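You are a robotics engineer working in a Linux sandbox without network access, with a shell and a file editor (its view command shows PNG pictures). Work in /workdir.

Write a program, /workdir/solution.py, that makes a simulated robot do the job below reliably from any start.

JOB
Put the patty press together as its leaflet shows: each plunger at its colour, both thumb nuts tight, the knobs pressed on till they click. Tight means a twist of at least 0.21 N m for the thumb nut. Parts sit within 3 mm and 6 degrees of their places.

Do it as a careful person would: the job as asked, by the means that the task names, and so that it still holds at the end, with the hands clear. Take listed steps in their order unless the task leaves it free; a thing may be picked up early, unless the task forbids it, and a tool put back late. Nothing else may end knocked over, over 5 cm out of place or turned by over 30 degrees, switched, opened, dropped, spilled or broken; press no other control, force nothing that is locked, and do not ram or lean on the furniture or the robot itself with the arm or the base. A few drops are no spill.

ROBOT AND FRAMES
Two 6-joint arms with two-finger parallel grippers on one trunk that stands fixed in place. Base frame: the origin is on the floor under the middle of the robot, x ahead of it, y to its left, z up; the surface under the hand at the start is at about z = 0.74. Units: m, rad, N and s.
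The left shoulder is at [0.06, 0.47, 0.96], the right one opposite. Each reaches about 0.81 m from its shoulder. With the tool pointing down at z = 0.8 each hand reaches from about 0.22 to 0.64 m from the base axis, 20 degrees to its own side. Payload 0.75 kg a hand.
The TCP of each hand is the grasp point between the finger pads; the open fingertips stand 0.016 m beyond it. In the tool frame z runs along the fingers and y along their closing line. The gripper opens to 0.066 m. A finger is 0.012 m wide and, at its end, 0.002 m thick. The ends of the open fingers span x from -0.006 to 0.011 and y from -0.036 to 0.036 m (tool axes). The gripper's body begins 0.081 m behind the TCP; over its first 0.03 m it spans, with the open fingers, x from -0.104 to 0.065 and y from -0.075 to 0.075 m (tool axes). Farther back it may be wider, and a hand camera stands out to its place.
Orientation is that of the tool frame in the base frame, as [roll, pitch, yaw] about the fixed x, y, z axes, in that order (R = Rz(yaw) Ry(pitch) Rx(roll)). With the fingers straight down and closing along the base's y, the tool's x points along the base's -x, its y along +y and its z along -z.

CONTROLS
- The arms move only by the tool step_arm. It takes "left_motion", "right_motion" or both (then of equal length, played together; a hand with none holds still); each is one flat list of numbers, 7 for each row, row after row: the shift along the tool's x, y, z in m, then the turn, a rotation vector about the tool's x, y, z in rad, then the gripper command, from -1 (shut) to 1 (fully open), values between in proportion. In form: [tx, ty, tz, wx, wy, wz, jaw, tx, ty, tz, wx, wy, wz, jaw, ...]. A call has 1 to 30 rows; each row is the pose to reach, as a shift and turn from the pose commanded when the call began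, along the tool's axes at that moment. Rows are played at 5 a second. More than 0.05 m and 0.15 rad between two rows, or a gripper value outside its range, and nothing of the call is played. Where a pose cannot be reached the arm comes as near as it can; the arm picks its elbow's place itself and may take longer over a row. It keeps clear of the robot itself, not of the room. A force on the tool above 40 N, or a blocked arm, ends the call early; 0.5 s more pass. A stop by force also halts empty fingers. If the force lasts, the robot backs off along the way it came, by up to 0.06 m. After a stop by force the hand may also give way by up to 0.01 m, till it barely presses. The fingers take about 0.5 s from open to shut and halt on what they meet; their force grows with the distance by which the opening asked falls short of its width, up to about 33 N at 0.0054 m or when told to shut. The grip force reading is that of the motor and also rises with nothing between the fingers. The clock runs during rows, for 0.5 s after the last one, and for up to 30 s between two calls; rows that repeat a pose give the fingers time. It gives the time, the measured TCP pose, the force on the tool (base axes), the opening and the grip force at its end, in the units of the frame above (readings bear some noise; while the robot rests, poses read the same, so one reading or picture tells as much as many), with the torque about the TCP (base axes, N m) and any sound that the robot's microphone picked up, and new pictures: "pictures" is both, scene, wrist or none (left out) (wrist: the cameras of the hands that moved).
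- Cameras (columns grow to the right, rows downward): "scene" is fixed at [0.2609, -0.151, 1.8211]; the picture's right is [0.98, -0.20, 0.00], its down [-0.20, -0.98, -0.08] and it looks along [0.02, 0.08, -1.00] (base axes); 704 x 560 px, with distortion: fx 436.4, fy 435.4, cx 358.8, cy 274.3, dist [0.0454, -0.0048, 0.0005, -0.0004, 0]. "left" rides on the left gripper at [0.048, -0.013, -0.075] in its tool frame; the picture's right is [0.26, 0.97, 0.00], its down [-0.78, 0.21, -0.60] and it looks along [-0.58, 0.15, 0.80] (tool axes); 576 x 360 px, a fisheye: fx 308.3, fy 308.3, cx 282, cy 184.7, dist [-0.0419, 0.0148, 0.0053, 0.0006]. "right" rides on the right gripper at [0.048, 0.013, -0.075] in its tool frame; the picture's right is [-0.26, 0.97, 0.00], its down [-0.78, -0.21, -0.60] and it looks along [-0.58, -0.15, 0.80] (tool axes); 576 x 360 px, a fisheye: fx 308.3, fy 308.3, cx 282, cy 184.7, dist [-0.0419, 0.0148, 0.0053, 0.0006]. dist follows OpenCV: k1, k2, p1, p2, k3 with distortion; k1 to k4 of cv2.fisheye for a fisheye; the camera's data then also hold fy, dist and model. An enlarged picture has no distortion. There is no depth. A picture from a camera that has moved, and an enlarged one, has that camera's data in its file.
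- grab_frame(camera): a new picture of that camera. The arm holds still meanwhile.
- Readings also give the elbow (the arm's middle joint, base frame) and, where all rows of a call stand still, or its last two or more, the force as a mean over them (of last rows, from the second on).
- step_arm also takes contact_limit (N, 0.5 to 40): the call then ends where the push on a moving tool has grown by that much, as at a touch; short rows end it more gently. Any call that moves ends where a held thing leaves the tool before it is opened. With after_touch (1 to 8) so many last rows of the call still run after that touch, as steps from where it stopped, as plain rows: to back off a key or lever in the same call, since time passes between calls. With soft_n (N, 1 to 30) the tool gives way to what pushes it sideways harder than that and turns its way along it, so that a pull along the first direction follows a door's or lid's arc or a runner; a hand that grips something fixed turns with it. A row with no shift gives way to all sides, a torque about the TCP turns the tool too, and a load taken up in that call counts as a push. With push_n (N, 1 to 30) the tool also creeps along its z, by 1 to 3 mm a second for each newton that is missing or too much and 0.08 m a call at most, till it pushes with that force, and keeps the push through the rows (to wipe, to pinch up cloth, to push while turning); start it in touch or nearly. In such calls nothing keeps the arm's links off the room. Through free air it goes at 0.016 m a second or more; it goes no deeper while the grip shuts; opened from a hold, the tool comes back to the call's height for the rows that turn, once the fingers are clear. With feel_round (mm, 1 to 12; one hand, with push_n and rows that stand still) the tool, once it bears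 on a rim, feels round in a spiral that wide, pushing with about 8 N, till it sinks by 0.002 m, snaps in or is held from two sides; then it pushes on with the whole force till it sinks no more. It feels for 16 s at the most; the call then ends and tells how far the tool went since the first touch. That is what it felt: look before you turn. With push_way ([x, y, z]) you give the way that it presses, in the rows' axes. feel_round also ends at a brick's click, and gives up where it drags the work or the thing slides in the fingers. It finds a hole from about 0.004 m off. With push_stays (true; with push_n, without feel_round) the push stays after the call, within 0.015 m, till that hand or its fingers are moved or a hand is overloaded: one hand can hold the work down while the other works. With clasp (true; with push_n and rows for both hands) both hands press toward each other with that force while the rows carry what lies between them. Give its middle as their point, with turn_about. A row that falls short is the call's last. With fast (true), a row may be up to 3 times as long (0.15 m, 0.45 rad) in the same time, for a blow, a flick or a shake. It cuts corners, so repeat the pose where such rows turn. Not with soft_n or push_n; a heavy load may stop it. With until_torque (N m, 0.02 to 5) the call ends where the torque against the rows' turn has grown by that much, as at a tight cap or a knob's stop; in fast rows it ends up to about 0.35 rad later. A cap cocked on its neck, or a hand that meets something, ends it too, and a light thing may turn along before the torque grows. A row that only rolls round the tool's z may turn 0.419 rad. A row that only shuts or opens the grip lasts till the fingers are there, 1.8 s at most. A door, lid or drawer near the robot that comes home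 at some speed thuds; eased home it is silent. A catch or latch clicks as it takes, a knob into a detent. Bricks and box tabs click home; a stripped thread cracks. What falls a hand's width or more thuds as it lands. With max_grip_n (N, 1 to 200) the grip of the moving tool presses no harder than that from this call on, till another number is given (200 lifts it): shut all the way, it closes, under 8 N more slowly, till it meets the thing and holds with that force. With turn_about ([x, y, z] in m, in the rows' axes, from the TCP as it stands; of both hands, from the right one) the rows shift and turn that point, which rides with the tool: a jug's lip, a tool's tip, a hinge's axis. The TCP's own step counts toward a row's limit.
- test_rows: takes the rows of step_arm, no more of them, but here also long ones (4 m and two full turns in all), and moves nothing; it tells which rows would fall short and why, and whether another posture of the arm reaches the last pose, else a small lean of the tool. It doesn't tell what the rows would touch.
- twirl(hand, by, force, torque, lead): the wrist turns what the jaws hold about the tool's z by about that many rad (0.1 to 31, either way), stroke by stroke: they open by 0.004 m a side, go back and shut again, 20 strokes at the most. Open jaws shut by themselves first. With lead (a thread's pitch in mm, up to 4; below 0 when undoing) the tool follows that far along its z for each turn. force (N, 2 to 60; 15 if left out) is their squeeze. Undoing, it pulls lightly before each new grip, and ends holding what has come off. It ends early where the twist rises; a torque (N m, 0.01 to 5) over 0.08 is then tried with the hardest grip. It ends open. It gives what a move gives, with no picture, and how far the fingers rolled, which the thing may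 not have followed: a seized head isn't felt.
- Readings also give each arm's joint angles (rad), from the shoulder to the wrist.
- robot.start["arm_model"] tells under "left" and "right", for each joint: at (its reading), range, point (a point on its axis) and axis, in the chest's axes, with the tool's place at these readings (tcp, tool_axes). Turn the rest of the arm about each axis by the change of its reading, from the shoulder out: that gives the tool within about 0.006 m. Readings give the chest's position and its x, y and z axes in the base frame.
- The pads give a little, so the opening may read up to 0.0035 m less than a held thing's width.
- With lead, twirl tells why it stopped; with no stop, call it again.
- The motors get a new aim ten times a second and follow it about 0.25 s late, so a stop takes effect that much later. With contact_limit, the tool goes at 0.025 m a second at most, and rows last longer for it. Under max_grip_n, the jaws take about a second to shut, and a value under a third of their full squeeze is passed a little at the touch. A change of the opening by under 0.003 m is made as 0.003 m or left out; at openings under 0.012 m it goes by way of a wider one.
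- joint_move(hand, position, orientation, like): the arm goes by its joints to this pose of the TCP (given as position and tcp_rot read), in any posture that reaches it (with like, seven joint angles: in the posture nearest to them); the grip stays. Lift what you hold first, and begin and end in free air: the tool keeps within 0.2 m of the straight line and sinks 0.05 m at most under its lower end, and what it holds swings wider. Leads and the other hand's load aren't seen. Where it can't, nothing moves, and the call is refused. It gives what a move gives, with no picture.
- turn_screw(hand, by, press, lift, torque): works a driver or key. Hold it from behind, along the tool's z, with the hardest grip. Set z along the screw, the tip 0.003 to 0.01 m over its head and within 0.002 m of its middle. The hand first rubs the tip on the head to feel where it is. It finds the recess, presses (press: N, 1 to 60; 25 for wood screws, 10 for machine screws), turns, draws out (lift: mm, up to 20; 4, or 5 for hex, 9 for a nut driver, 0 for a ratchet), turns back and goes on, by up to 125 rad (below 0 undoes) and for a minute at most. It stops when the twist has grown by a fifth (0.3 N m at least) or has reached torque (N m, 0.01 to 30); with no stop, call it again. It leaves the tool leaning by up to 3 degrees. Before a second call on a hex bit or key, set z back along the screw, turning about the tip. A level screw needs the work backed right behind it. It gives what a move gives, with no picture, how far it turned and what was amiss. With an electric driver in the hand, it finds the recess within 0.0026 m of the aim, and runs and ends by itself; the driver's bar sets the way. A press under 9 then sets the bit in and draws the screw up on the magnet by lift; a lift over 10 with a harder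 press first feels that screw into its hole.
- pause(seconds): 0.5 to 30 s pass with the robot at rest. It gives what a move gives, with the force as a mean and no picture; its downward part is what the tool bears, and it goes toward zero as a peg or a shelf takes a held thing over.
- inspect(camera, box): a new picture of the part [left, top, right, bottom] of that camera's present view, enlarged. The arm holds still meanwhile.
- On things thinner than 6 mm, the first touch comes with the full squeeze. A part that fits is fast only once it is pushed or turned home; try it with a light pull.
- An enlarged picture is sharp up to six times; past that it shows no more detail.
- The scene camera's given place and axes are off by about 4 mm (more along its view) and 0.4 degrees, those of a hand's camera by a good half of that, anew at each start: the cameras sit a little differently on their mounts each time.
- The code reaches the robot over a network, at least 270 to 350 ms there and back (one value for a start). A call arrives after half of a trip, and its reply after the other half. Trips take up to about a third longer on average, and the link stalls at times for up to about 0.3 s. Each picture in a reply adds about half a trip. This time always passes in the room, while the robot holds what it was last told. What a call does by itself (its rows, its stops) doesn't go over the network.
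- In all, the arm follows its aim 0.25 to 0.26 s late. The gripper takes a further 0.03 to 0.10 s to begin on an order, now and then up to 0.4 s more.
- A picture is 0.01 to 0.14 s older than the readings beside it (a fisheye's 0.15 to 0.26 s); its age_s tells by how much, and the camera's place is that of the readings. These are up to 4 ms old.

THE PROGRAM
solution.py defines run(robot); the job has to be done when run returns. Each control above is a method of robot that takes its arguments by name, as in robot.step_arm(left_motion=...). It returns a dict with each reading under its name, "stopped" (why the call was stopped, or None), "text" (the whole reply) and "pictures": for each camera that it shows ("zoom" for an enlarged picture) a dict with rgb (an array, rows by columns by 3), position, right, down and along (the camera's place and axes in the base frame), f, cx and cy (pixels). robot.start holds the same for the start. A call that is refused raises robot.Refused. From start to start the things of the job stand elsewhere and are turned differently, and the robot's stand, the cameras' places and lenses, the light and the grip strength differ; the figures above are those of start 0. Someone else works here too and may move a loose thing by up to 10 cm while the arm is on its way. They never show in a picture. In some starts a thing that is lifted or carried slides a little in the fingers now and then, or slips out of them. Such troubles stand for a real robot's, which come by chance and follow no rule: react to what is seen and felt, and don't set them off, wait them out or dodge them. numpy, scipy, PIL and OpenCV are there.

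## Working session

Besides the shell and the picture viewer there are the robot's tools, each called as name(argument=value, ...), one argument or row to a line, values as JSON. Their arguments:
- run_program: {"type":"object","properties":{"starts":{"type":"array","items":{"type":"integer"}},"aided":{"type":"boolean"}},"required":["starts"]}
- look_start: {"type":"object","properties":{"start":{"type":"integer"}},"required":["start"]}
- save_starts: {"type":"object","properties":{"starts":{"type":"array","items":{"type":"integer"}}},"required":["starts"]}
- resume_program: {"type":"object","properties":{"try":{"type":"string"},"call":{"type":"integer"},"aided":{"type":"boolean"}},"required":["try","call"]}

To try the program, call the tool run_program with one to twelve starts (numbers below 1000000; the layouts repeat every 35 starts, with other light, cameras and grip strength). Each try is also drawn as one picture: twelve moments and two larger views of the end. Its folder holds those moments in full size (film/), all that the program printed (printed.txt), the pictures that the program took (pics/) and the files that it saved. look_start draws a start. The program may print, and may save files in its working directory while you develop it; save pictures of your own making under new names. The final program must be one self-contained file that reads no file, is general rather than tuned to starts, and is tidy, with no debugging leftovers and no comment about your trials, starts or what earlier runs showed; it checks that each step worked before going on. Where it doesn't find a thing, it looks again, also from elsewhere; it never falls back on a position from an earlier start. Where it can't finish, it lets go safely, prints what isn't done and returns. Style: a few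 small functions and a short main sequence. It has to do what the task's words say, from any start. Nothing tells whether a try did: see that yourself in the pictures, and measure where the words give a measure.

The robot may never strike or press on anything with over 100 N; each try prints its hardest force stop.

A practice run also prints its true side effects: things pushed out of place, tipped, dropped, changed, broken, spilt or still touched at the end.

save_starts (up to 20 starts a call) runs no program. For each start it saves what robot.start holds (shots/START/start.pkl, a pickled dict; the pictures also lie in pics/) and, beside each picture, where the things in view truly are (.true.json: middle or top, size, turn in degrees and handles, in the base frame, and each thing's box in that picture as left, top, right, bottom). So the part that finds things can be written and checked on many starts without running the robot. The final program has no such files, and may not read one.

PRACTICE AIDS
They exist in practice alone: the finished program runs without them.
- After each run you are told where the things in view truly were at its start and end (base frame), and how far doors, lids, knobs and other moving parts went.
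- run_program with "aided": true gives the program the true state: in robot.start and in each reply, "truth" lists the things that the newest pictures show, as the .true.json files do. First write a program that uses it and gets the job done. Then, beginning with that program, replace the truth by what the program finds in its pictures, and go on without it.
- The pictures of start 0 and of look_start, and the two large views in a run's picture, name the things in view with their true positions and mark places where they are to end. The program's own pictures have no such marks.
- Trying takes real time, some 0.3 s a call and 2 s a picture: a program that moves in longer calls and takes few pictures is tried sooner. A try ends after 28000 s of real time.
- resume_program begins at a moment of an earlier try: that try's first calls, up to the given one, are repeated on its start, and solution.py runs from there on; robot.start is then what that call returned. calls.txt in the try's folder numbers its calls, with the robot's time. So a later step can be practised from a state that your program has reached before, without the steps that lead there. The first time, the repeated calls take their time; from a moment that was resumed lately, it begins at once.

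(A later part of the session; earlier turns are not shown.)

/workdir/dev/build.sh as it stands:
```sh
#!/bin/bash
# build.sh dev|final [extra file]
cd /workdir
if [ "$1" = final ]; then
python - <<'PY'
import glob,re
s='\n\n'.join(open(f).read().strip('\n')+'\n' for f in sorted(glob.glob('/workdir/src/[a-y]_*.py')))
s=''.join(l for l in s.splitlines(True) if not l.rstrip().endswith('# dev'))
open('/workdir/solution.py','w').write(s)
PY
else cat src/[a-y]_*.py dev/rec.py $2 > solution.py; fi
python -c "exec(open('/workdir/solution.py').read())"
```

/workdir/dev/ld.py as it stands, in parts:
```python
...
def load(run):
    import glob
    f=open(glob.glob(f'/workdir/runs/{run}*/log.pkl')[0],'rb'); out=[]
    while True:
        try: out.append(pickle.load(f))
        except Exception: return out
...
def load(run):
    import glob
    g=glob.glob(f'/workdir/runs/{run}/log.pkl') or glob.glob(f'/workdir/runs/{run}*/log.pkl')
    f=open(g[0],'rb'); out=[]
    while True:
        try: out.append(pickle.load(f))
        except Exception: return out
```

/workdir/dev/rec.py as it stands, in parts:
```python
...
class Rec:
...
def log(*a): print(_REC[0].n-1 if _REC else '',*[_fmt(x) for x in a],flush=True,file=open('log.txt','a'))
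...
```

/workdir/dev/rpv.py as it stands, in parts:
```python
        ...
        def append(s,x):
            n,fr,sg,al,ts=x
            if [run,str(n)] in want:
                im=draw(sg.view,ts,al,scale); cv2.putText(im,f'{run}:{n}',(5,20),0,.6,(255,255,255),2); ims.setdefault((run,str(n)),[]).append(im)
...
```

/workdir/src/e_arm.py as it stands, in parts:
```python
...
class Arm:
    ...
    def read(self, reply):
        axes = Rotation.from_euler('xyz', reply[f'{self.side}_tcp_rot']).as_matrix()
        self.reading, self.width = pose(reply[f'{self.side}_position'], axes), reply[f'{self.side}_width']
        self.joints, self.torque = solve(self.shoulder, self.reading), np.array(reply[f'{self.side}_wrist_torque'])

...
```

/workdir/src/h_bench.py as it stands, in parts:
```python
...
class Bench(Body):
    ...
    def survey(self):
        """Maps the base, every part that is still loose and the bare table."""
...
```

```bash
cd /workdir; grep -E "turn|TEXT" runs/014_start1/log.txt | cut -c1-250 | head -32; sed -n 1225,1260p runs/014_start1/solution.py | cut -c1-240; sed -n '/^88 turn/,/^134 /p' runs/015_start1/log.txt | cut -c1-200 | head -50
```

```text
1 turn 0 2.09 2.09 [0.38 -0.64 7.66] 29.00 [-0.22 -0.19 0.16] [-10.90 7.60 -3.20] None [836.00]
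5 turn 1 2.10 4.19 [-0.35 0.04 7.39] 29.00 [-0.05 -0.11 0.07] [-0.80 0.10 0.60] None [835.00]
9 turn 2 2.09 6.28 [-0.78 0.38 7.71] 29.00 [-0.11 -0.16 0.05] [-5.50 4.00 0.70] None [835.00]
13 turn 3 2.10 8.38 [-3.23 -0.54 7.61] 28.70 [0.03 0.06 0.09] [-8.50 5.70 0.90] None [834.00]
17 turn 4 2.10 10.48 [-4.43 -1.30 8.54] 28.70 [-0.02 -0.07 0.18] [-8.80 4.70 1.50] None [834.00]
21 turn 5 2.10 12.58 [-1.73 -0.28 8.71] 28.40 [0.10 0.17 0.06] [8.00 -5.80 5.40] None [833.00]
25 turn 6 2.10 14.68 [-2.08 -0.68 9.19] 28.40 [-0.06 0.01 0.07] [-7.00 5.10 0.70] None [833.00]
29 turn 7 2.10 16.78 [-3.25 -0.47 7.78] 28.40 [-0.16 -0.20 0.15] [-15.10 10.70 0.20] None [833.00]
33 turn 8 2.10 18.88 [-3.89 -1.01 7.65] 28.40 [-0.05 -0.01 0.03] [-0.50 -0.80 3.70] None [832.00]
37 turn 9 2.10 20.98 [-1.85 -0.73 9.16] 28.40 [-0.31 -0.13 0.09] [-14.20 9.50 0.40] None [832.00]
41 turn 10 2.10 23.08 [-1.89 -0.43 7.64] 28.40 [-0.31 -0.10 0.08] [-13.30 9.50 0.20] None [831.00]
45 turn 11 2.10 25.18 [-1.39 -0.40 7.70] 28.40 [-0.07 -0.08 0.08] [-4.00 1.40 0.30] None [831.00]
49 turn 12 2.09 27.27 [-0.46 0.28 7.47] 28.40 [-0.27 -0.23 0.16] [-10.80 6.70 0.50] None [831.00]
53 turn 13 2.10 29.36 [-0.99 -0.04 6.78] 28.40 [-0.24 -0.01 0.07] [-3.80 1.90 0.80] None [830.00]
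57 turn 14 2.10 31.46 [-1.07 0.41 6.14] 28.40 [0.24 0.29 0.00] [8.00 -5.90 4.30] None [830.00]
61 turn 15 2.10 33.56 [-3.76 -1.01 7.76] 28.40 [0.37 0.28 -0.01] [6.80 -5.40 6.90] None [829.00]
65 turn 16 2.10 35.66 [-2.78 -0.42 6.36] 28.40 [0.03 0.30 0.10] [0.00 1.20 2.90] None [829.00]
69 turn 17 2.10 37.75 [-1.78 -0.97 6.86] 28.40 [-0.24 0.01 0.08] [-1.50 0.60 0.60] None [828.00]
73 turn 18 0.38 38.13 [-1.89 1.02 6.54] 28.40 [0.02 0.16 -0.38] [2.20 -0.70 0.70] stopped in row 5 (left hand): the torque grew by the amount asked; the commanded pose is now the measured one [828.00]
78 turn 19 2.08 40.21 [3.48 -2.35 16.93] 0.00 [0.05 0.02 -0.03] [-0.50 -0.50 -0.50] None [828.00]
82 turn 20 2.08 42.29 [3.91 -1.73 17.19] 0.00 [0.03 -0.02 -0.01] [-6.20 4.20 -0.40] None [828.00]
86 turn 21 2.08 44.38 [4.75 -1.86 16.99] 0.00 [0.05 0.08 -0.09] [0.80 -0.20 0.40] None [828.00]
90 turn 22 2.08 46.46 [3.53 -1.66 14.59] 0.00 [-0.07 -0.07 0.03] [-3.30 1.90 -1.70] None [828.00]
94 turn 23 2.07 48.53 [3.91 -0.86 14.40] 0.00 [0.02 -0.03 0.05] [-2.00 1.60 -0.90] None [828.00]
        a=Arm.__new__(Arm); a.__dict__.update(d); a.held=None if d['held'] is None else ts[d['held']]; b.arms.append(a)
    return b
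import base64
STATE=_pk.loads(base64.b64decode(b'gASV3EwAAAAAAAB9lCiMBnRoaW5nc5RdlCgojARiYXNllIwEZ3JleZSMFm51bXB5Ll9jb3JlLm11bHRpYXJyYXmUjAxfcmVjb25zdHJ1Y3SUk5SMBW51bXB5lIwHbmRhcnJheZSTlEsAhZRDAWKUh5RSlChLAUsESwSGlGgIjAVkdHlwZZSTlIwCZjiUiYiHlFKUKEsDjAE8l
def run(robot):
    robot=Rec(robot); b=restore(robot,STATE); arm=[a for a in b.arms if a.held][0]; nut=arm.held
    seat=min((seat_of(b,'nut',y) for y in POSTS),key=lambda s:norm(s[:3,3]-arm.tool[:3,3]))
    goal=pose(seat[:3,3],(arm.tool@arm.grip)[:3,:3]); axis=goal[:3,3]
    first=shifted(goal@inv(arm.grip),0*UP)
    angle=Strokes(arm,nut,goal,10*MM,b.cloud(nut)).stroke(first)[1]; log('stroke',angle)
    last=twist(np.r_[0,0,0,-angle*UP],axis)@first
    left=(arm.tool-first)[2,3]; total=0; stops=0
    for k in range(24):
        p=line_paths([arm],[shifted(last,left*UP)],.01,.12)
        r=b.play([arm],p,[-2*UP]*len(p[0]),until_torque=.25)
        done=-turn_of(arm.tool[:3,:3]@first[:3,:3].T)[2]; total+=done
        log('turn',k,done,total,gap(last,arm.tool)[:3]*1e3,arm.width*1e3,r[arm.side+'_wrist_torque'],r[arm.side+'_wrist_force'],r['stopped'],[t['centre'][2]*1e3 for t in r.get('truth',[]) if 'nut' in t['name']])
        if r['stopped']:
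            print(r['text'][:900]); r=robot.pause(seconds=1); log('pause',r[arm.side+'_wrist_torque']); stops+=1
            if stops>1: break
        b.set_jaws([arm],.042); arm.held=None
        r=b.play([arm],line_paths([arm],[shifted(first,left*UP)],.01,.12),look=True)
        nut.frame=shifted(goal,left*UP); s=b.look(arm,r); s.refit(nut,b.things,[.5*MM,.5*MM,1.5*MM,0,0,0]); left=nut.place[2]-goal[2,3]
        log('height',left*1e3,r[arm.side+'_wrist_torque'],[t['centre'][2]*1e3 for t in r.get('truth',[]) if 'nut' in t['name']])
        b.set_jaws([arm],0.0)
88 turn 35.60 119.60 1.48 28.40 [-0.27 -0.16 0.12] 0.03 24.80 None [[829.00 76.00]]
91 align 0 [[-0.22 -0.81 -0.53 -2.12 -2.33 0.05]] [-0.50]
92 shut 35.60 0.02 0.34 28.40 [0.00 0.19 -0.04] -0.02 25.00 None [[829.00 76.00]]
93 turn 37.70 119.52 1.07 28.40 [-0.31 -0.23 0.18] 0.07 24.90 None [[828.00 -44.00]]
100 align 4 [[-0.11 -1.01 -0.06 -0.32 -1.03 0.35]] [-0.48]
101 shut 37.70 0.02 0.16 28.40 [0.04 -0.12 0.06] 0.04 25.00 None [[828.00 -44.00]]
102 step 2.9 37.70 2.82 0.23 28.40 [0.10 0.06 0.11] 0.10 25.50 None [[828.00 -46.00]]
103 step 5.7 37.70 5.52 0.22 28.40 [-0.10 -0.11 0.17] 0.17 24.90 None [[828.00 -49.00]]
104 step 8.6 37.70 8.15 0.27 28.40 [-0.07 -0.13 0.09] 0.08 25.50 None [[828.00 -52.00]]
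105 step 11.5 37.70 11.14 0.25 28.40 [-0.07 -0.24 0.17] 0.14 25.00 None [[828.00 -55.00]]
106 step 14.3 37.70 14.00 0.30 28.40 [0.00 -0.20 0.15] 0.12 24.90 None [[828.00 -58.00]]
107 step 17.2 37.70 16.81 0.36 28.40 [-0.03 -0.18 0.17] 0.14 25.20 None [[828.00 -61.00]]
108 step 20.1 37.70 19.43 0.31 28.40 [-0.12 -0.20 0.21] 0.19 25.00 None [[828.00 -63.00]]
109 step 22.9 37.70 21.84 0.25 28.40 [0.00 0.35 0.26] 0.32 25.00 None [[828.00 -65.00]]
110 step 25.8 37.70 24.77 0.29 28.40 [-0.27 -0.07 0.33] 0.34 25.10 None [[828.00 -68.00]]
111 step 28.6 37.70 27.75 0.33 28.40 [-0.22 -0.15 0.35] 0.33 24.80 None [[828.00 -70.00]]
112 step 31.5 37.70 30.81 0.35 28.70 [-0.22 -0.11 0.34] 0.33 24.80 None [[828.00 -70.00]]
113 step 34.4 37.70 33.71 0.37 29.00 [-0.20 -0.03 0.28] 0.28 25.00 None [[828.00 -70.00]]
114 step 37.2 37.70 36.42 0.67 29.00 [-0.05 -0.09 0.32] 0.30 24.90 None [[828.00 -70.00]]
115 step 40.1 37.70 39.57 0.71 29.00 [-0.05 -0.08 0.32] 0.30 24.90 None [[828.00 -71.00]]
116 step 43.0 37.70 42.51 0.58 29.00 [0.02 0.39 0.12] 0.20 25.20 None [[828.00 -71.00]]
117 step 68.8 37.70 68.10 0.88 28.70 [-0.10 -0.17 0.19] 0.14 25.50 None [[828.00 -71.00]]
118 STOPPED stopped in row 7 (left hand): the held thing left the tool; the commanded pose is now the measured one
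118 step 91.7 37.70 90.12 -1.18 0.00 [0.05 0.05 0.02] 0.04 15.70 stopped in row 7 (left hand): the held thing left the tool; the commanded pose is now the measured one [[828.00 -71.00]]
125 align 4 [[-0.41 -0.11 -8.21 5.12 5.21 -1.34]] [-3.00]
126 shut 37.70 -0.11 8.32 28.10 [-0.18 0.03 -0.10] -0.06 25.00 None [[828.00 -71.00]]
127 step 2.9 37.70 2.22 8.27 28.10 [-0.12 -0.01 0.25] 0.26 24.90 None [[828.00 -71.00]]
128 STOPPED stopped in row 4 (left hand): the held thing left the tool; the commanded pose is now the measured one
128 step 5.7 37.70 5.66 11.72 0.00 [0.07 0.08 0.01] 0.01 19.50 stopped in row 4 (left hand): the held thing left the tool; the commanded pose is now the measured one [[828.00 -71.00]]
129 step 8.6 37.70 8.42 11.80 0.00 [-0.03 0.00 -0.06] -0.05 19.80 None [[828.00 -71.00]]
130 step 11.5 37.70 11.26 11.88 0.00 [0.13 0.12 -0.03] -0.03 19.90 None [[828.00 -71.00]]
131 step 14.3 37.70 14.21 12.05 0.00 [0.02 0.07 -0.05] -0.04 19.60 None [[828.00 -71.00]]
132 step 17.2 37.70 17.10 12.20 0.00 [0.15 0.17 -0.01] -0.00 19.40 None [[828.00 -71.00]]
133 step 20.1 37.70 20.06 12.38 0.00 [0.11 0.13 -0.02] -0.01 19.90 None [[828.00 -71.00]]
134 step 22.9 37.70 22.75 12.40 0.00 [0.04 0.06 0.01] 0.02 19.30 None [[828.00 -71.00]]
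```

```bash
cd /workdir; python - <<'E'
import re,glob
for f in sorted(glob.glob('runs/01[1238]_*/log.txt')):
    L=open(f).read().splitlines(); n=sum(' closed ' in l for l in L); out=[]
    for l in L:
        m=re.match(r'(\d+) grip (.*?) ([\d.]+) \[(\d+)\] \[(.*)\]',l)
        if m:
            v=[float(x) for x in m[5].split()]
            if max(map(abs,v[:3]))>3.5 or max(map(abs,v[3:]))>3 or float(m[3])<.4: out.append(f'{m[1]} {m[2]} q{m[3]} {v}')
    print(f.split('/')[1],'grasps',n,[l[:60] for l in L if 'thud' in l]); [print('     ',o) for o in out[:7]]
E
cd dev; python - <<'E'
import pickle,glob
for f in sorted(glob.glob('/workdir/runs/018_*/log.pkl')):
    g=open(f,'rb'); F={}
    try:
        for k in range(700):
            n,name,kw,r=pickle.load(g)
            if r and 'left_width' in r:
                for s in('left','right'):
                    if kw.get(s+'_motion',[0])[-1]==-1 and r[s+'_width']>.01: F.setdefault(s,[]).append(r[s+'_grasp_force'])
    except EOFError: pass
    print(f.split('/')[3],{s:sorted(v)[len(v)//2] for s,v in F.items()})
E
```

```text
012_start0 grasps 0 []
012_start3 grasps 0 []
012_start7 grasps 0 []
013_start0 grasps 7 []
      101 ring q0.26 [1.77, -0.63, 1.36, -0.35, -0.59, 0.0]
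      102 ring q0.35 [-0.43, -0.11, -0.12, 0.0, 0.47, 0.0]
      109 ring q0.27 [0.84, 0.01, 0.04, -0.05, -0.5, 0.0]
      119 ring q0.39 [0.48, 0.03, 0.93, -1.11, -2.25, -0.0]
      123 ring q0.38 [0.78, 0.69, 0.66, 0.64, -0.61, 0.0]
      124 ring q0.32 [-0.11, -0.01, -0.16, -0.14, 0.08, -0.0]
      127 ring q0.32 [0.21, -0.37, 0.04, -0.56, -0.88, -0.01]
013_start1 grasps 13 []
      90 ring q0.32 [1.37, -0.35, 0.67, -0.24, -1.39, -0.0]
      91 ring q0.39 [-0.23, 0.27, 0.36, 0.49, 0.8, 0.0]
      96 ring q0.34 [0.34, -0.09, -0.44, -0.45, -0.65, -0.0]
      97 ring q0.35 [-0.18, -0.04, 0.28, 0.4, 0.61, 0.0]
      116 ring q0.32 [0.65, -0.69, -0.07, -0.83, -0.11, -0.0]
      117 ring q0.37 [-0.3, 0.02, 0.11, -0.06, 0.12, 0.0]
013_start12 grasps 13 []
      84 ring q0.35 [-0.67, 1.76, 0.27, 0.86, -0.42, -0.0]
013_start2 grasps 6 []
      126 ring q0.19 [-4.29, -2.94, -0.73, -0.97, 5.63, -0.05]
013_start3 grasps 13 []
      118 ring q0.37 [-0.68, 1.74, 0.68, 0.77, -0.74, -0.0]
      327 bar q0.59 [0.24, 0.11, -4.18, -1.92, -0.23, -0.05]
013_start5 grasps 13 []
      129 ring q0.28 [1.25, -1.27, 3.53, -0.65, -1.47, -0.0]
      130 ring q0.26 [1.45, -0.98, 1.62, -1.58, -2.8, 0.0]
      135 ring q0.29 [-1.25, 1.22, -1.5, 1.32, 2.37, -0.01]
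      136 ring q0.28 [0.85, -1.56, 1.84, -1.52, -2.44, 0.01]
      140 ring q0.27 [-0.37, 1.19, 0.1, 1.19, -0.35, -0.0]
      141 ring q0.35 [-1.27, 0.2, -1.6, 0.08, 3.2, 0.01]
      184 ring q0.34 [0.79, -0.05, 0.06, -1.34, -0.69, 0.0]
018_start0 grasps 6 ['204 TEXT [heard: thud stopped in row 10 (left hand): the hel']
018_start10 grasps 16 []
      565 nut q0.67 [-2.21, 1.65, -7.68, -1.54, -2.74, -0.01]
018_start11 grasps 20 []
018_start12 grasps 10 []
      203 red plunger q0.82 [-3.17, 0.4, -12.19, -0.33, 0.51, -0.02]
018_start2 grasps 7 []
018_start3 grasps 20 []
018_start4 grasps 0 []
018_start5 grasps 19 []
018_start6 grasps 17 []
018_start7 grasps 3 []
018_start8 grasps 10 []
      217 disc q0.67 [-0.4, 0.72, 0.14, 5.04, 3.02, 0.05]
      252 disc q0.75 [-0.56, 1.1, 0.26, 4.86, 2.87, 0.07]
      261 disc q0.58 [0.0, 0.08, 0.14, 4.41, 2.99, 0.06]
      348 disc q0.71 [-0.62, 1.36, 0.43, 13.23, 8.41, 0.17]
      487 disc q0.74 [-0.63, 1.14, 0.35, 7.29, 4.81, 0.31]
018_start9 grasps 15 []
018_start0 {'left': 32.9}
018_start10 {'left': 33.0, 'right': 32.9}
018_start11 {'left': 25.0, 'right': 25.0}
018_start12 {'left': 27.0, 'right': 27.0}
018_start2 {'left': 33.1, 'right': 33.0}
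018_start3 {'left': 29.0, 'right': 29.0}
018_start4 {}
018_start5 {'left': 33.0, 'right': 33.1}
018_start6 {'right': 31.1, 'left': 31.0}
018_start7 {'left': 33.0}
018_start8 {'left': 29.8, 'right': 30.0}
018_start9 {'left': 33.0, 'right': 33.0}
```

```bash
cd /workdir; cp -r src /tmp/src_v2
cat > dev/e10.py <<'E'
def run(robot):
    robot=Rec(robot); b=Bench(robot); b.survey()
E
dev/build.sh dev dev/e10.py; echo built
```

```text
built
```

run_program(
  starts=[1,13,14,15,16,17,18,19],
  aided=true,
)

```text
start 1: the program ran to its end; ended at 9 s after 9 calls; force stops 0; side effects: none; picture: runs/019_start1/film.png
truly, at the start (base frame, m): ejector disc middle [0.51, 0.19, 0.747], turned 45.0 degrees; mould ring middle [0.293, -0.1, 0.761], turned -3.0 degrees; red plunger middle [0.471, -0.226, 0.792], turned 58.0 degrees; ejector disc middle [0.698, 0.318, 0.747], turned -28.0 degrees; mould ring middle [0.406, 0.196, 0.761], turned -97.0 degrees; yellow plunger middle [0.38, -0.197, 0.792], turned -93.0 degrees; ejector disc middle [0.51, 0.311, 0.747], turned 173.0 degrees; mould ring middle [0.605, 0.171, 0.761], turned 163.0 degrees; green plunger middle [0.609, -0.202, 0.792], turned 98.0 degrees; bridge bar middle [0.378, 0.006, 0.746], turned -92.0 degrees; spacer tube middle [0.574, -0.086, 0.767], turned 65.0 degrees; spacer tube middle [0.623, 0.036, 0.767], turned -101.0 degrees; red plunger knob middle [0.375, -0.301, 0.753], turned 5.0 degrees; yellow plunger knob middle [0.486, -0.32, 0.753], turned -101.0 degrees; green plunger knob middle [0.663, -0.338, 0.753], turned 175.0 degrees; thumb nut middle [0.308, 0.122, 0.747], turned -72.0 degrees
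truly, at the end (base frame, m): ejector disc middle [0.51, 0.19, 0.747], turned 45.0 degrees; mould ring middle [0.293, -0.1, 0.761], turned -3.0 degrees; red plunger middle [0.471, -0.226, 0.792], turned 58.0 degrees; ejector disc middle [0.698, 0.318, 0.747], turned -28.0 degrees; mould ring middle [0.406, 0.196, 0.761], turned -97.0 degrees; yellow plunger middle [0.38, -0.197, 0.792], turned -93.0 degrees; ejector disc middle [0.51, 0.311, 0.747], turned 173.0 degrees; mould ring middle [0.605, 0.171, 0.761], turned 163.0 degrees; green plunger middle [0.609, -0.202, 0.792], turned 98.0 degrees; bridge bar middle [0.378, 0.006, 0.746], turned -92.0 degrees; spacer tube middle [0.574, -0.086, 0.767], turned 65.0 degrees; spacer tube middle [0.623, 0.036, 0.767], turned -101.0 degrees; red plunger knob middle [0.375, -0.301, 0.753], turned 5.0 degrees; yellow plunger knob middle [0.486, -0.32, 0.753], turned -101.0 degrees; green plunger knob middle [0.663, -0.338, 0.753], turned 175.0 degrees; thumb nut middle [0.308, 0.122, 0.747], turned -72.0 degrees

start 13: the program ran to its end; ended at 9 s after 9 calls; force stops 0; side effects: none; picture: runs/019_start13/film.png
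truly, at the start (base frame, m): ejector disc middle [0.386, 0.421, 0.747], turned 25.0 degrees; mould ring middle [0.345, 0.271, 0.761], turned -110.0 degrees; red plunger middle [0.421, -0.122, 0.792], turned 91.0 degrees; ejector disc middle [0.552, 0.325, 0.747], turned 91.0 degrees; mould ring middle [0.293, 0.171, 0.761], turned 163.0 degrees; yellow plunger middle [0.308, -0.126, 0.792], turned 168.0 degrees; ejector disc middle [0.648, 0.316, 0.747], turned -30.0 degrees; mould ring middle [0.599, 0.031, 0.761], turned 166.0 degrees; green plunger middle [0.517, -0.116, 0.792], turned -132.0 degrees; bridge bar middle [0.384, 0.075, 0.746], turned -91.0 degrees; spacer tube middle [0.566, 0.213, 0.767], turned 174.0 degrees; spacer tube middle [0.598, -0.083, 0.767], turned 101.0 degrees; red plunger knob middle [0.311, -0.232, 0.753], turned -65.0 degrees; yellow plunger knob middle [0.393, -0.239, 0.753], turned -91.0 degrees; green plunger knob middle [0.657, -0.069, 0.753], turned 19.0 degrees; thumb nut middle [0.275, 0.301, 0.747], turned 171.0 degrees
truly, at the end (base frame, m): ejector disc middle [0.386, 0.421, 0.747], turned 25.0 degrees; mould ring middle [0.345, 0.271, 0.761], turned -110.0 degrees; red plunger middle [0.421, -0.122, 0.792], turned 91.0 degrees; ejector disc middle [0.552, 0.325, 0.747], turned 91.0 degrees; mould ring middle [0.293, 0.171, 0.761], turned 163.0 degrees; yellow plunger middle [0.308, -0.126, 0.792], turned 168.0 degrees; ejector disc middle [0.648, 0.316, 0.747], turned -30.0 degrees; mould ring middle [0.599, 0.031, 0.761], turned 166.0 degrees; green plunger middle [0.517, -0.116, 0.792], turned -132.0 degrees; bridge bar middle [0.384, 0.075, 0.746], turned -91.0 degrees; spacer tube middle [0.566, 0.213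, 0.767], turned 174.0 degrees; spacer tube middle [0.598, -0.083, 0.767], turned 101.0 degrees; red plunger knob middle [0.311, -0.232, 0.753], turned -65.0 degrees; yellow plunger knob middle [0.393, -0.239, 0.753], turned -91.0 degrees; green plunger knob middle [0.657, -0.069, 0.753], turned 19.0 degrees; thumb nut middle [0.275, 0.301, 0.747], turned 171.0 degrees

start 14: the program ran to its end; ended at 8 s after 9 calls; force stops 0; side effects: none; picture: runs/019_start14/film.png
truly, at the start (base frame, m): ejector disc middle [0.445, 0.377, 0.747], turned 23.0 degrees; mould ring middle [0.386, 0.24, 0.761], turned 58.0 degrees; red plunger middle [0.468, -0.153, 0.792], turned -83.0 degrees; ejector disc middle [0.475, 0.23, 0.747], turned -103.0 degrees; mould ring middle [0.652, 0.228, 0.761], turned -88.0 degrees; yellow plunger middle [0.374, -0.198, 0.792], turned -106.0 degrees; ejector disc middle [0.648, 0.097, 0.747], turned 123.0 degrees; mould ring middle [0.553, 0.295, 0.761], turned 80.0 degrees; green plunger middle [0.655, -0.048, 0.792], turned 33.0 degrees; bridge bar middle [0.41, 0.048, 0.746], turned -94.0 degrees; spacer tube middle [0.342, 0.007, 0.767], turned -146.0 degrees; spacer tube middle [0.35, -0.04, 0.767], turned 164.0 degrees; red plunger knob middle [0.323, -0.271, 0.753], turned 7.0 degrees; yellow plunger knob middle [0.522, -0.286, 0.753], turned -91.0 degrees; green plunger knob middle [0.689, -0.243, 0.753], turned -65.0 degrees; thumb nut middle [0.333, 0.061, 0.747], turned -80.0 degrees
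truly, at the end (base frame, m): ejector disc middle [0.445, 0.377, 0.747], turned 23.0 degrees; mould ring middle [0.386, 0.24, 0.761], turned 58.0 degrees; red plunger middle [0.468, -0.153, 0.792], turned -83.0 degrees; ejector disc middle [0.475, 0.23, 0.747], turned -103.0 degrees; mould ring middle [0.652, 0.228, 0.761], turned -88.0 degrees; yellow plunger middle [0.374, -0.198, 0.792], turned -106.0 degrees; ejector disc middle [0.648, 0.097, 0.747], turned 123.0 degrees; mould ring middle [0.553, 0.295, 0.761], turned 80.0 degrees; green plunger middle [0.655, -0.048, 0.792], turned 33.0 degrees; bridge bar middle [0.41, 0.048, 0.746], turned -94.0 degrees; spacer tube middle [0.342, 0.007, 0.767], turned -146.0 degrees; spacer tube middle [0.35, -0.04, 0.767], turned 164.0 degrees; red plunger knob middle [0.323, -0.271, 0.753], turned 7.0 degrees; yellow plunger knob middle [0.522, -0.286, 0.753], turned -91.0 degrees; green plunger knob middle [0.689, -0.243, 0.753], turned -65.0 degrees; thumb nut middle [0.333, 0.061, 0.747], turned -80.0 degrees

start 15: the program ran to its end; ended at 10 s after 9 calls; force stops 0; side effects: none; picture: runs/019_start15/film.png
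truly, at the start (base frame, m): ejector disc middle [0.456, 0.329, 0.747], turned -23.0 degrees; mould ring middle [0.338, 0.343, 0.761], turned 175.0 degrees; red plunger middle [0.602, -0.04, 0.792], turned -1.0 degrees; ejector disc middle [0.319, 0.18, 0.747], turned -104.0 degrees; mould ring middle [0.59, 0.131, 0.761], turned 71.0 degrees; yellow plunger middle [0.284, -0.166, 0.792], turned 39.0 degrees; ejector disc middle [0.682, 0.277, 0.747], turned 85.0 degrees; mould ring middle [0.542, 0.299, 0.761], turned 7.0 degrees; green plunger middle [0.568, -0.107, 0.792], turned -79.0 degrees; bridge bar middle [0.386, 0.078, 0.746], turned -92.0 degrees; spacer tube middle [0.376, 0.259, 0.767], turned -26.0 degrees; spacer tube middle [0.284, -0.064, 0.767], turned -113.0 degrees; red plunger knob middle [0.465, -0.162, 0.753], turned -137.0 degrees; yellow plunger knob middle [0.495, -0.243, 0.753], turned 55.0 degrees; green plunger knob middle [0.646, -0.163, 0.753], turned 123.0 degrees; thumb nut middle [0.319, 0.055, 0.747], turned -31.0 degrees
truly, at the end (base frame, m): ejector disc middle [0.456, 0.329, 0.747], turned -23.0 degrees; mould ring middle [0.338, 0.343, 0.761], turned 175.0 degrees; red plunger middle [0.602, -0.04, 0.792], turned -1.0 degrees; ejector disc middle [0.319, 0.18, 0.747], turned -104.0 degrees; mould ring middle [0.59, 0.131, 0.761], turned 71.0 degrees; yellow plunger middle [0.284, -0.166, 0.792], turned 39.0 degrees; ejector disc middle [0.682, 0.277, 0.747], turned 85.0 degrees; mould ring middle [0.542, 0.299, 0.761], turned 7.0 degrees; green plunger middle [0.568, -0.107, 0.792], turned -79.0 degrees; bridge bar middle [0.386, 0.078, 0.746], turned -92.0 degrees; spacer tube middle [0.376, 0.259, 0.767], turned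 -26.0 degrees; spacer tube middle [0.284, -0.064, 0.767], turned -113.0 degrees; red plunger knob middle [0.465, -0.162, 0.753], turned -137.0 degrees; yellow plunger knob middle [0.495, -0.243, 0.753], turned 55.0 degrees; green plunger knob middle [0.646, -0.163, 0.753], turned 123.0 degrees; thumb nut middle [0.319, 0.055, 0.747], turned -31.0 degrees

start 16: the program ran to its end; ended at 9 s after 9 calls; force stops 0; side effects: none; picture: runs/019_start16/film.png
truly, at the start (base frame, m): ejector disc middle [0.295, 0.326, 0.747], turned 139.0 degrees; mould ring middle [0.339, 0.203, 0.761], turned 94.0 degrees; red plunger middle [0.43, -0.248, 0.792], turned 15.0 degrees; ejector disc middle [0.415, 0.32, 0.747], turned -131.0 degrees; mould ring middle [0.42, 0.223, 0.761], turned -72.0 degrees; yellow plunger middle [0.293, -0.227, 0.792], turned -91.0 degrees; ejector disc middle [0.639, 0.259, 0.747], turned 82.0 degrees; mould ring middle [0.62, 0.04, 0.761], turned 92.0 degrees; green plunger middle [0.553, -0.271, 0.792], turned -141.0 degrees; bridge bar middle [0.361, 0.005, 0.746], turned -88.0 degrees; spacer tube middle [0.584, -0.186, 0.767], turned 74.0 degrees; spacer tube middle [0.517, 0.218, 0.767], turned -15.0 degrees; red plunger knob middle [0.338, -0.32, 0.753], turned 163.0 degrees; yellow plunger knob middle [0.447, -0.328, 0.753], turned 95.0 degrees; green plunger knob middle [0.628, -0.338, 0.753], turned 162.0 degrees; thumb nut middle [0.26, 0.044, 0.747], turned 138.0 degrees
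truly, at the end (base frame, m): ejector disc middle [0.295, 0.326, 0.747], turned 139.0 degrees; mould ring middle [0.339, 0.203, 0.761], turned 94.0 degrees; red plunger middle [0.43, -0.248, 0.792], turned 15.0 degrees; ejector disc middle [0.415, 0.32, 0.747], turned -131.0 degrees; mould ring middle [0.42, 0.223, 0.761], turned -72.0 degrees; yellow plunger middle [0.293, -0.227, 0.792], turned -91.0 degrees; ejector disc middle [0.639, 0.259, 0.747], turned 82.0 degrees; mould ring middle [0.62, 0.04, 0.761], turned 92.0 degrees; green plunger middle [0.553, -0.271, 0.792], turned -141.0 degrees; bridge bar middle [0.361, 0.005, 0.746], turned -88.0 degrees; spacer tube middle [0.584, -0.186, 0.767], turned 74.0 degrees; spacer tube middle [0.517, 0.218, 0.767], turned -15.0 degrees; red plunger knob middle [0.338, -0.32, 0.753], turned 163.0 degrees; yellow plunger knob middle [0.447, -0.328, 0.753], turned 95.0 degrees; green plunger knob middle [0.628, -0.338, 0.753], turned 162.0 degrees; thumb nut middle [0.26, 0.044, 0.747], turned 138.0 degrees

start 17: the program ran to its end; ended at 9 s after 9 calls; force stops 0; side effects: none; picture: runs/019_start17/film.png
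truly, at the start (base frame, m): ejector disc middle [0.291, 0.314, 0.747], turned 65.0 degrees; mould ring middle [0.325, 0.194, 0.761], turned 105.0 degrees; red plunger middle [0.474, -0.221, 0.792], turned -109.0 degrees; ejector disc middle [0.421, 0.308, 0.747], turned -151.0 degrees; mould ring middle [0.667, 0.312, 0.761], turned 18.0 degrees; yellow plunger middle [0.352, -0.248, 0.792], turned 86.0 degrees; ejector disc middle [0.596, -0.049, 0.747], turned -44.0 degrees; mould ring middle [0.515, 0.314, 0.761], turned -101.0 degrees; green plunger middle [0.623, -0.145, 0.792], turned 1.0 degrees; bridge bar middle [0.374, -0.018, 0.746], turned -93.0 degrees; spacer tube middle [0.614, 0.146, 0.767], turned -46.0 degrees; spacer tube middle [0.354, -0.313, 0.767], turned 58.0 degrees; red plunger knob middle [0.292, -0.324, 0.753], turned -167.0 degrees; yellow plunger knob middle [0.434, -0.325, 0.753], turned -47.0 degrees; green plunger knob middle [0.498, -0.344, 0.753], turned -157.0 degrees; thumb nut middle [0.292, 0.079, 0.747], turned -38.0 degrees
truly, at the end (base frame, m): ejector disc middle [0.291, 0.314, 0.747], turned 65.0 degrees; mould ring middle [0.325, 0.194, 0.761], turned 105.0 degrees; red plunger middle [0.474, -0.221, 0.792], turned -109.0 degrees; ejector disc middle [0.421, 0.308, 0.747], turned -151.0 degrees; mould ring middle [0.667, 0.312, 0.761], turned 18.0 degrees; yellow plunger middle [0.352, -0.248, 0.792], turned 86.0 degrees; ejector disc middle [0.596, -0.049, 0.747], turned -44.0 degrees; mould ring middle [0.515, 0.314, 0.761], turned -101.0 degrees; green plunger middle [0.623, -0.145, 0.792], turned 1.0 degrees; bridge bar middle [0.374, -0.018, 0.746], turned -93.0 degrees; spacer tube middle [0.614, 0.146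, 0.767], turned -46.0 degrees; spacer tube middle [0.354, -0.313, 0.767], turned 58.0 degrees; red plunger knob middle [0.292, -0.324, 0.753], turned -167.0 degrees; yellow plunger knob middle [0.434, -0.325, 0.753], turned -47.0 degrees; green plunger knob middle [0.498, -0.344, 0.753], turned -157.0 degrees; thumb nut middle [0.292, 0.079, 0.747], turned -38.0 degrees

start 18: the program ran to its end; ended at 9 s after 9 calls; force stops 0; side effects: none; picture: runs/019_start18/film.png
truly, at the start (base frame, m): ejector disc middle [0.408, 0.441, 0.747], turned 48.0 degrees; mould ring middle [0.305, 0.276, 0.761], turned 166.0 degrees; red plunger middle [0.426, -0.062, 0.792], turned -107.0 degrees; ejector disc middle [0.309, 0.362, 0.747], turned -93.0 degrees; mould ring middle [0.609, 0.262, 0.761], turned -176.0 degrees; yellow plunger middle [0.325, -0.051, 0.792], turned -75.0 degrees; ejector disc middle [0.483, 0.332, 0.747], turned 87.0 degrees; mould ring middle [0.615, 0.149, 0.761], turned -118.0 degrees; green plunger middle [0.509, -0.061, 0.792], turned -59.0 degrees; bridge bar middle [0.384, 0.144, 0.746], turned -90.0 degrees; spacer tube middle [0.612, 0.355, 0.767], turned 70.0 degrees; spacer tube middle [0.605, -0.143, 0.767], turned 138.0 degrees; red plunger knob middle [0.297, -0.179, 0.753], turned -114.0 degrees; yellow plunger knob middle [0.379, -0.17, 0.753], turned -171.0 degrees; green plunger knob middle [0.437, -0.199, 0.753], turned -76.0 degrees; thumb nut middle [0.294, 0.145, 0.747], turned 153.0 degrees
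truly, at the end (base frame, m): ejector disc middle [0.408, 0.441, 0.747], turned 48.0 degrees; mould ring middle [0.305, 0.276, 0.761], turned 166.0 degrees; red plunger middle [0.426, -0.062, 0.792], turned -107.0 degrees; ejector disc middle [0.309, 0.362, 0.747], turned -93.0 degrees; mould ring middle [0.609, 0.262, 0.761], turned -176.0 degrees; yellow plunger middle [0.325, -0.051, 0.792], turned -75.0 degrees; ejector disc middle [0.483, 0.332, 0.747], turned 87.0 degrees; mould ring middle [0.615, 0.149, 0.761], turned -118.0 degrees; green plunger middle [0.509, -0.061, 0.792], turned -59.0 degrees; bridge bar middle [0.384, 0.144, 0.746], turned -90.0 degrees; spacer tube middle [0.612, 0.355, 0.767], turned 70.0 degrees; spacer tube middle [0.605, -0.143, 0.767], turned 138.0 degrees; red plunger knob middle [0.297, -0.179, 0.753], turned -114.0 degrees; yellow plunger knob middle [0.379, -0.17, 0.753], turned -171.0 degrees; green plunger knob middle [0.437, -0.199, 0.753], turned -76.0 degrees; thumb nut middle [0.294, 0.145, 0.747], turned 153.0 degrees

start 19: the program ran to its end; ended at 8 s after 9 calls; force stops 0; side effects: none; picture: runs/019_start19/film.png
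truly, at the start (base frame, m): ejector disc middle [0.397, 0.329, 0.747], turned 23.0 degrees; mould ring middle [0.305, 0.179, 0.761], turned -155.0 degrees; red plunger middle [0.495, -0.209, 0.792], turned -151.0 degrees; ejector disc middle [0.392, 0.233, 0.747], turned -61.0 degrees; mould ring middle [0.605, -0.046, 0.761], turned -84.0 degrees; yellow plunger middle [0.403, -0.21, 0.792], turned 72.0 degrees; ejector disc middle [0.582, 0.089, 0.747], turned -76.0 degrees; mould ring middle [0.517, 0.223, 0.761], turned -84.0 degrees; green plunger middle [0.622, -0.135, 0.792], turned 95.0 degrees; bridge bar middle [0.37, -0.019, 0.746], turned -95.0 degrees; spacer tube middle [0.384, 0.161, 0.767], turned -152.0 degrees; spacer tube middle [0.565, -0.132, 0.767], turned -149.0 degrees; red plunger knob middle [0.34, -0.295, 0.753], turned -56.0 degrees; yellow plunger knob middle [0.459, -0.305, 0.753], turned 79.0 degrees; green plunger knob middle [0.647, -0.214, 0.753], turned 138.0 degrees; thumb nut middle [0.296, 0.074, 0.747], turned -105.0 degrees
truly, at the end (base frame, m): ejector disc middle [0.397, 0.329, 0.747], turned 23.0 degrees; mould ring middle [0.305, 0.179, 0.761], turned -155.0 degrees; red plunger middle [0.495, -0.209, 0.792], turned -151.0 degrees; ejector disc middle [0.392, 0.233, 0.747], turned -61.0 degrees; mould ring middle [0.605, -0.046, 0.761], turned -84.0 degrees; yellow plunger middle [0.403, -0.21, 0.792], turned 72.0 degrees; ejector disc middle [0.582, 0.089, 0.747], turned -76.0 degrees; mould ring middle [0.517, 0.223, 0.761], turned -84.0 degrees; green plunger middle [0.622, -0.135, 0.792], turned 95.0 degrees; bridge bar middle [0.37, -0.019, 0.746], turned -95.0 degrees; spacer tube middle [0.384, 0.161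, 0.767], turned -152.0 degrees; spacer tube middle [0.565, -0.132, 0.767], turned -149.0 degrees; red plunger knob middle [0.34, -0.295, 0.753], turned -56.0 degrees; yellow plunger knob middle [0.459, -0.305, 0.753], turned 79.0 degrees; green plunger knob middle [0.647, -0.214, 0.753], turned 138.0 degrees; thumb nut middle [0.296, 0.074, 0.747], turned -105.0 degrees
```

```bash
cd /workdir; wc -l src/*.py; cat dev/build.sh
```

```text
   70 src/a_geom.py
  119 src/b_shapes.py
  217 src/c_vision.py
  112 src/d_survey.py
  213 src/e_arm.py
  124 src/f_plan.py
   85 src/g_sight.py
  201 src/h_bench.py
  228 src/i_job.py
 1369 total
#!/bin/bash
# build.sh dev|final [extra file]
cd /workdir
if [ "$1" = final ]; then
python - <<'PY'
import glob,re
s='\n\n'.join(open(f).read().strip('\n')+'\n' for f in sorted(glob.glob('/workdir/src/[a-y]_*.py')))
s=''.join(l for l in s.splitlines(True) if not l.rstrip().endswith('# dev'))
open('/workdir/solution.py','w').write(s)
PY
else cat src/[a-y]_*.py dev/rec.py $2 > solution.py; fi
python -c "exec(open('/workdir/solution.py').read())"
```

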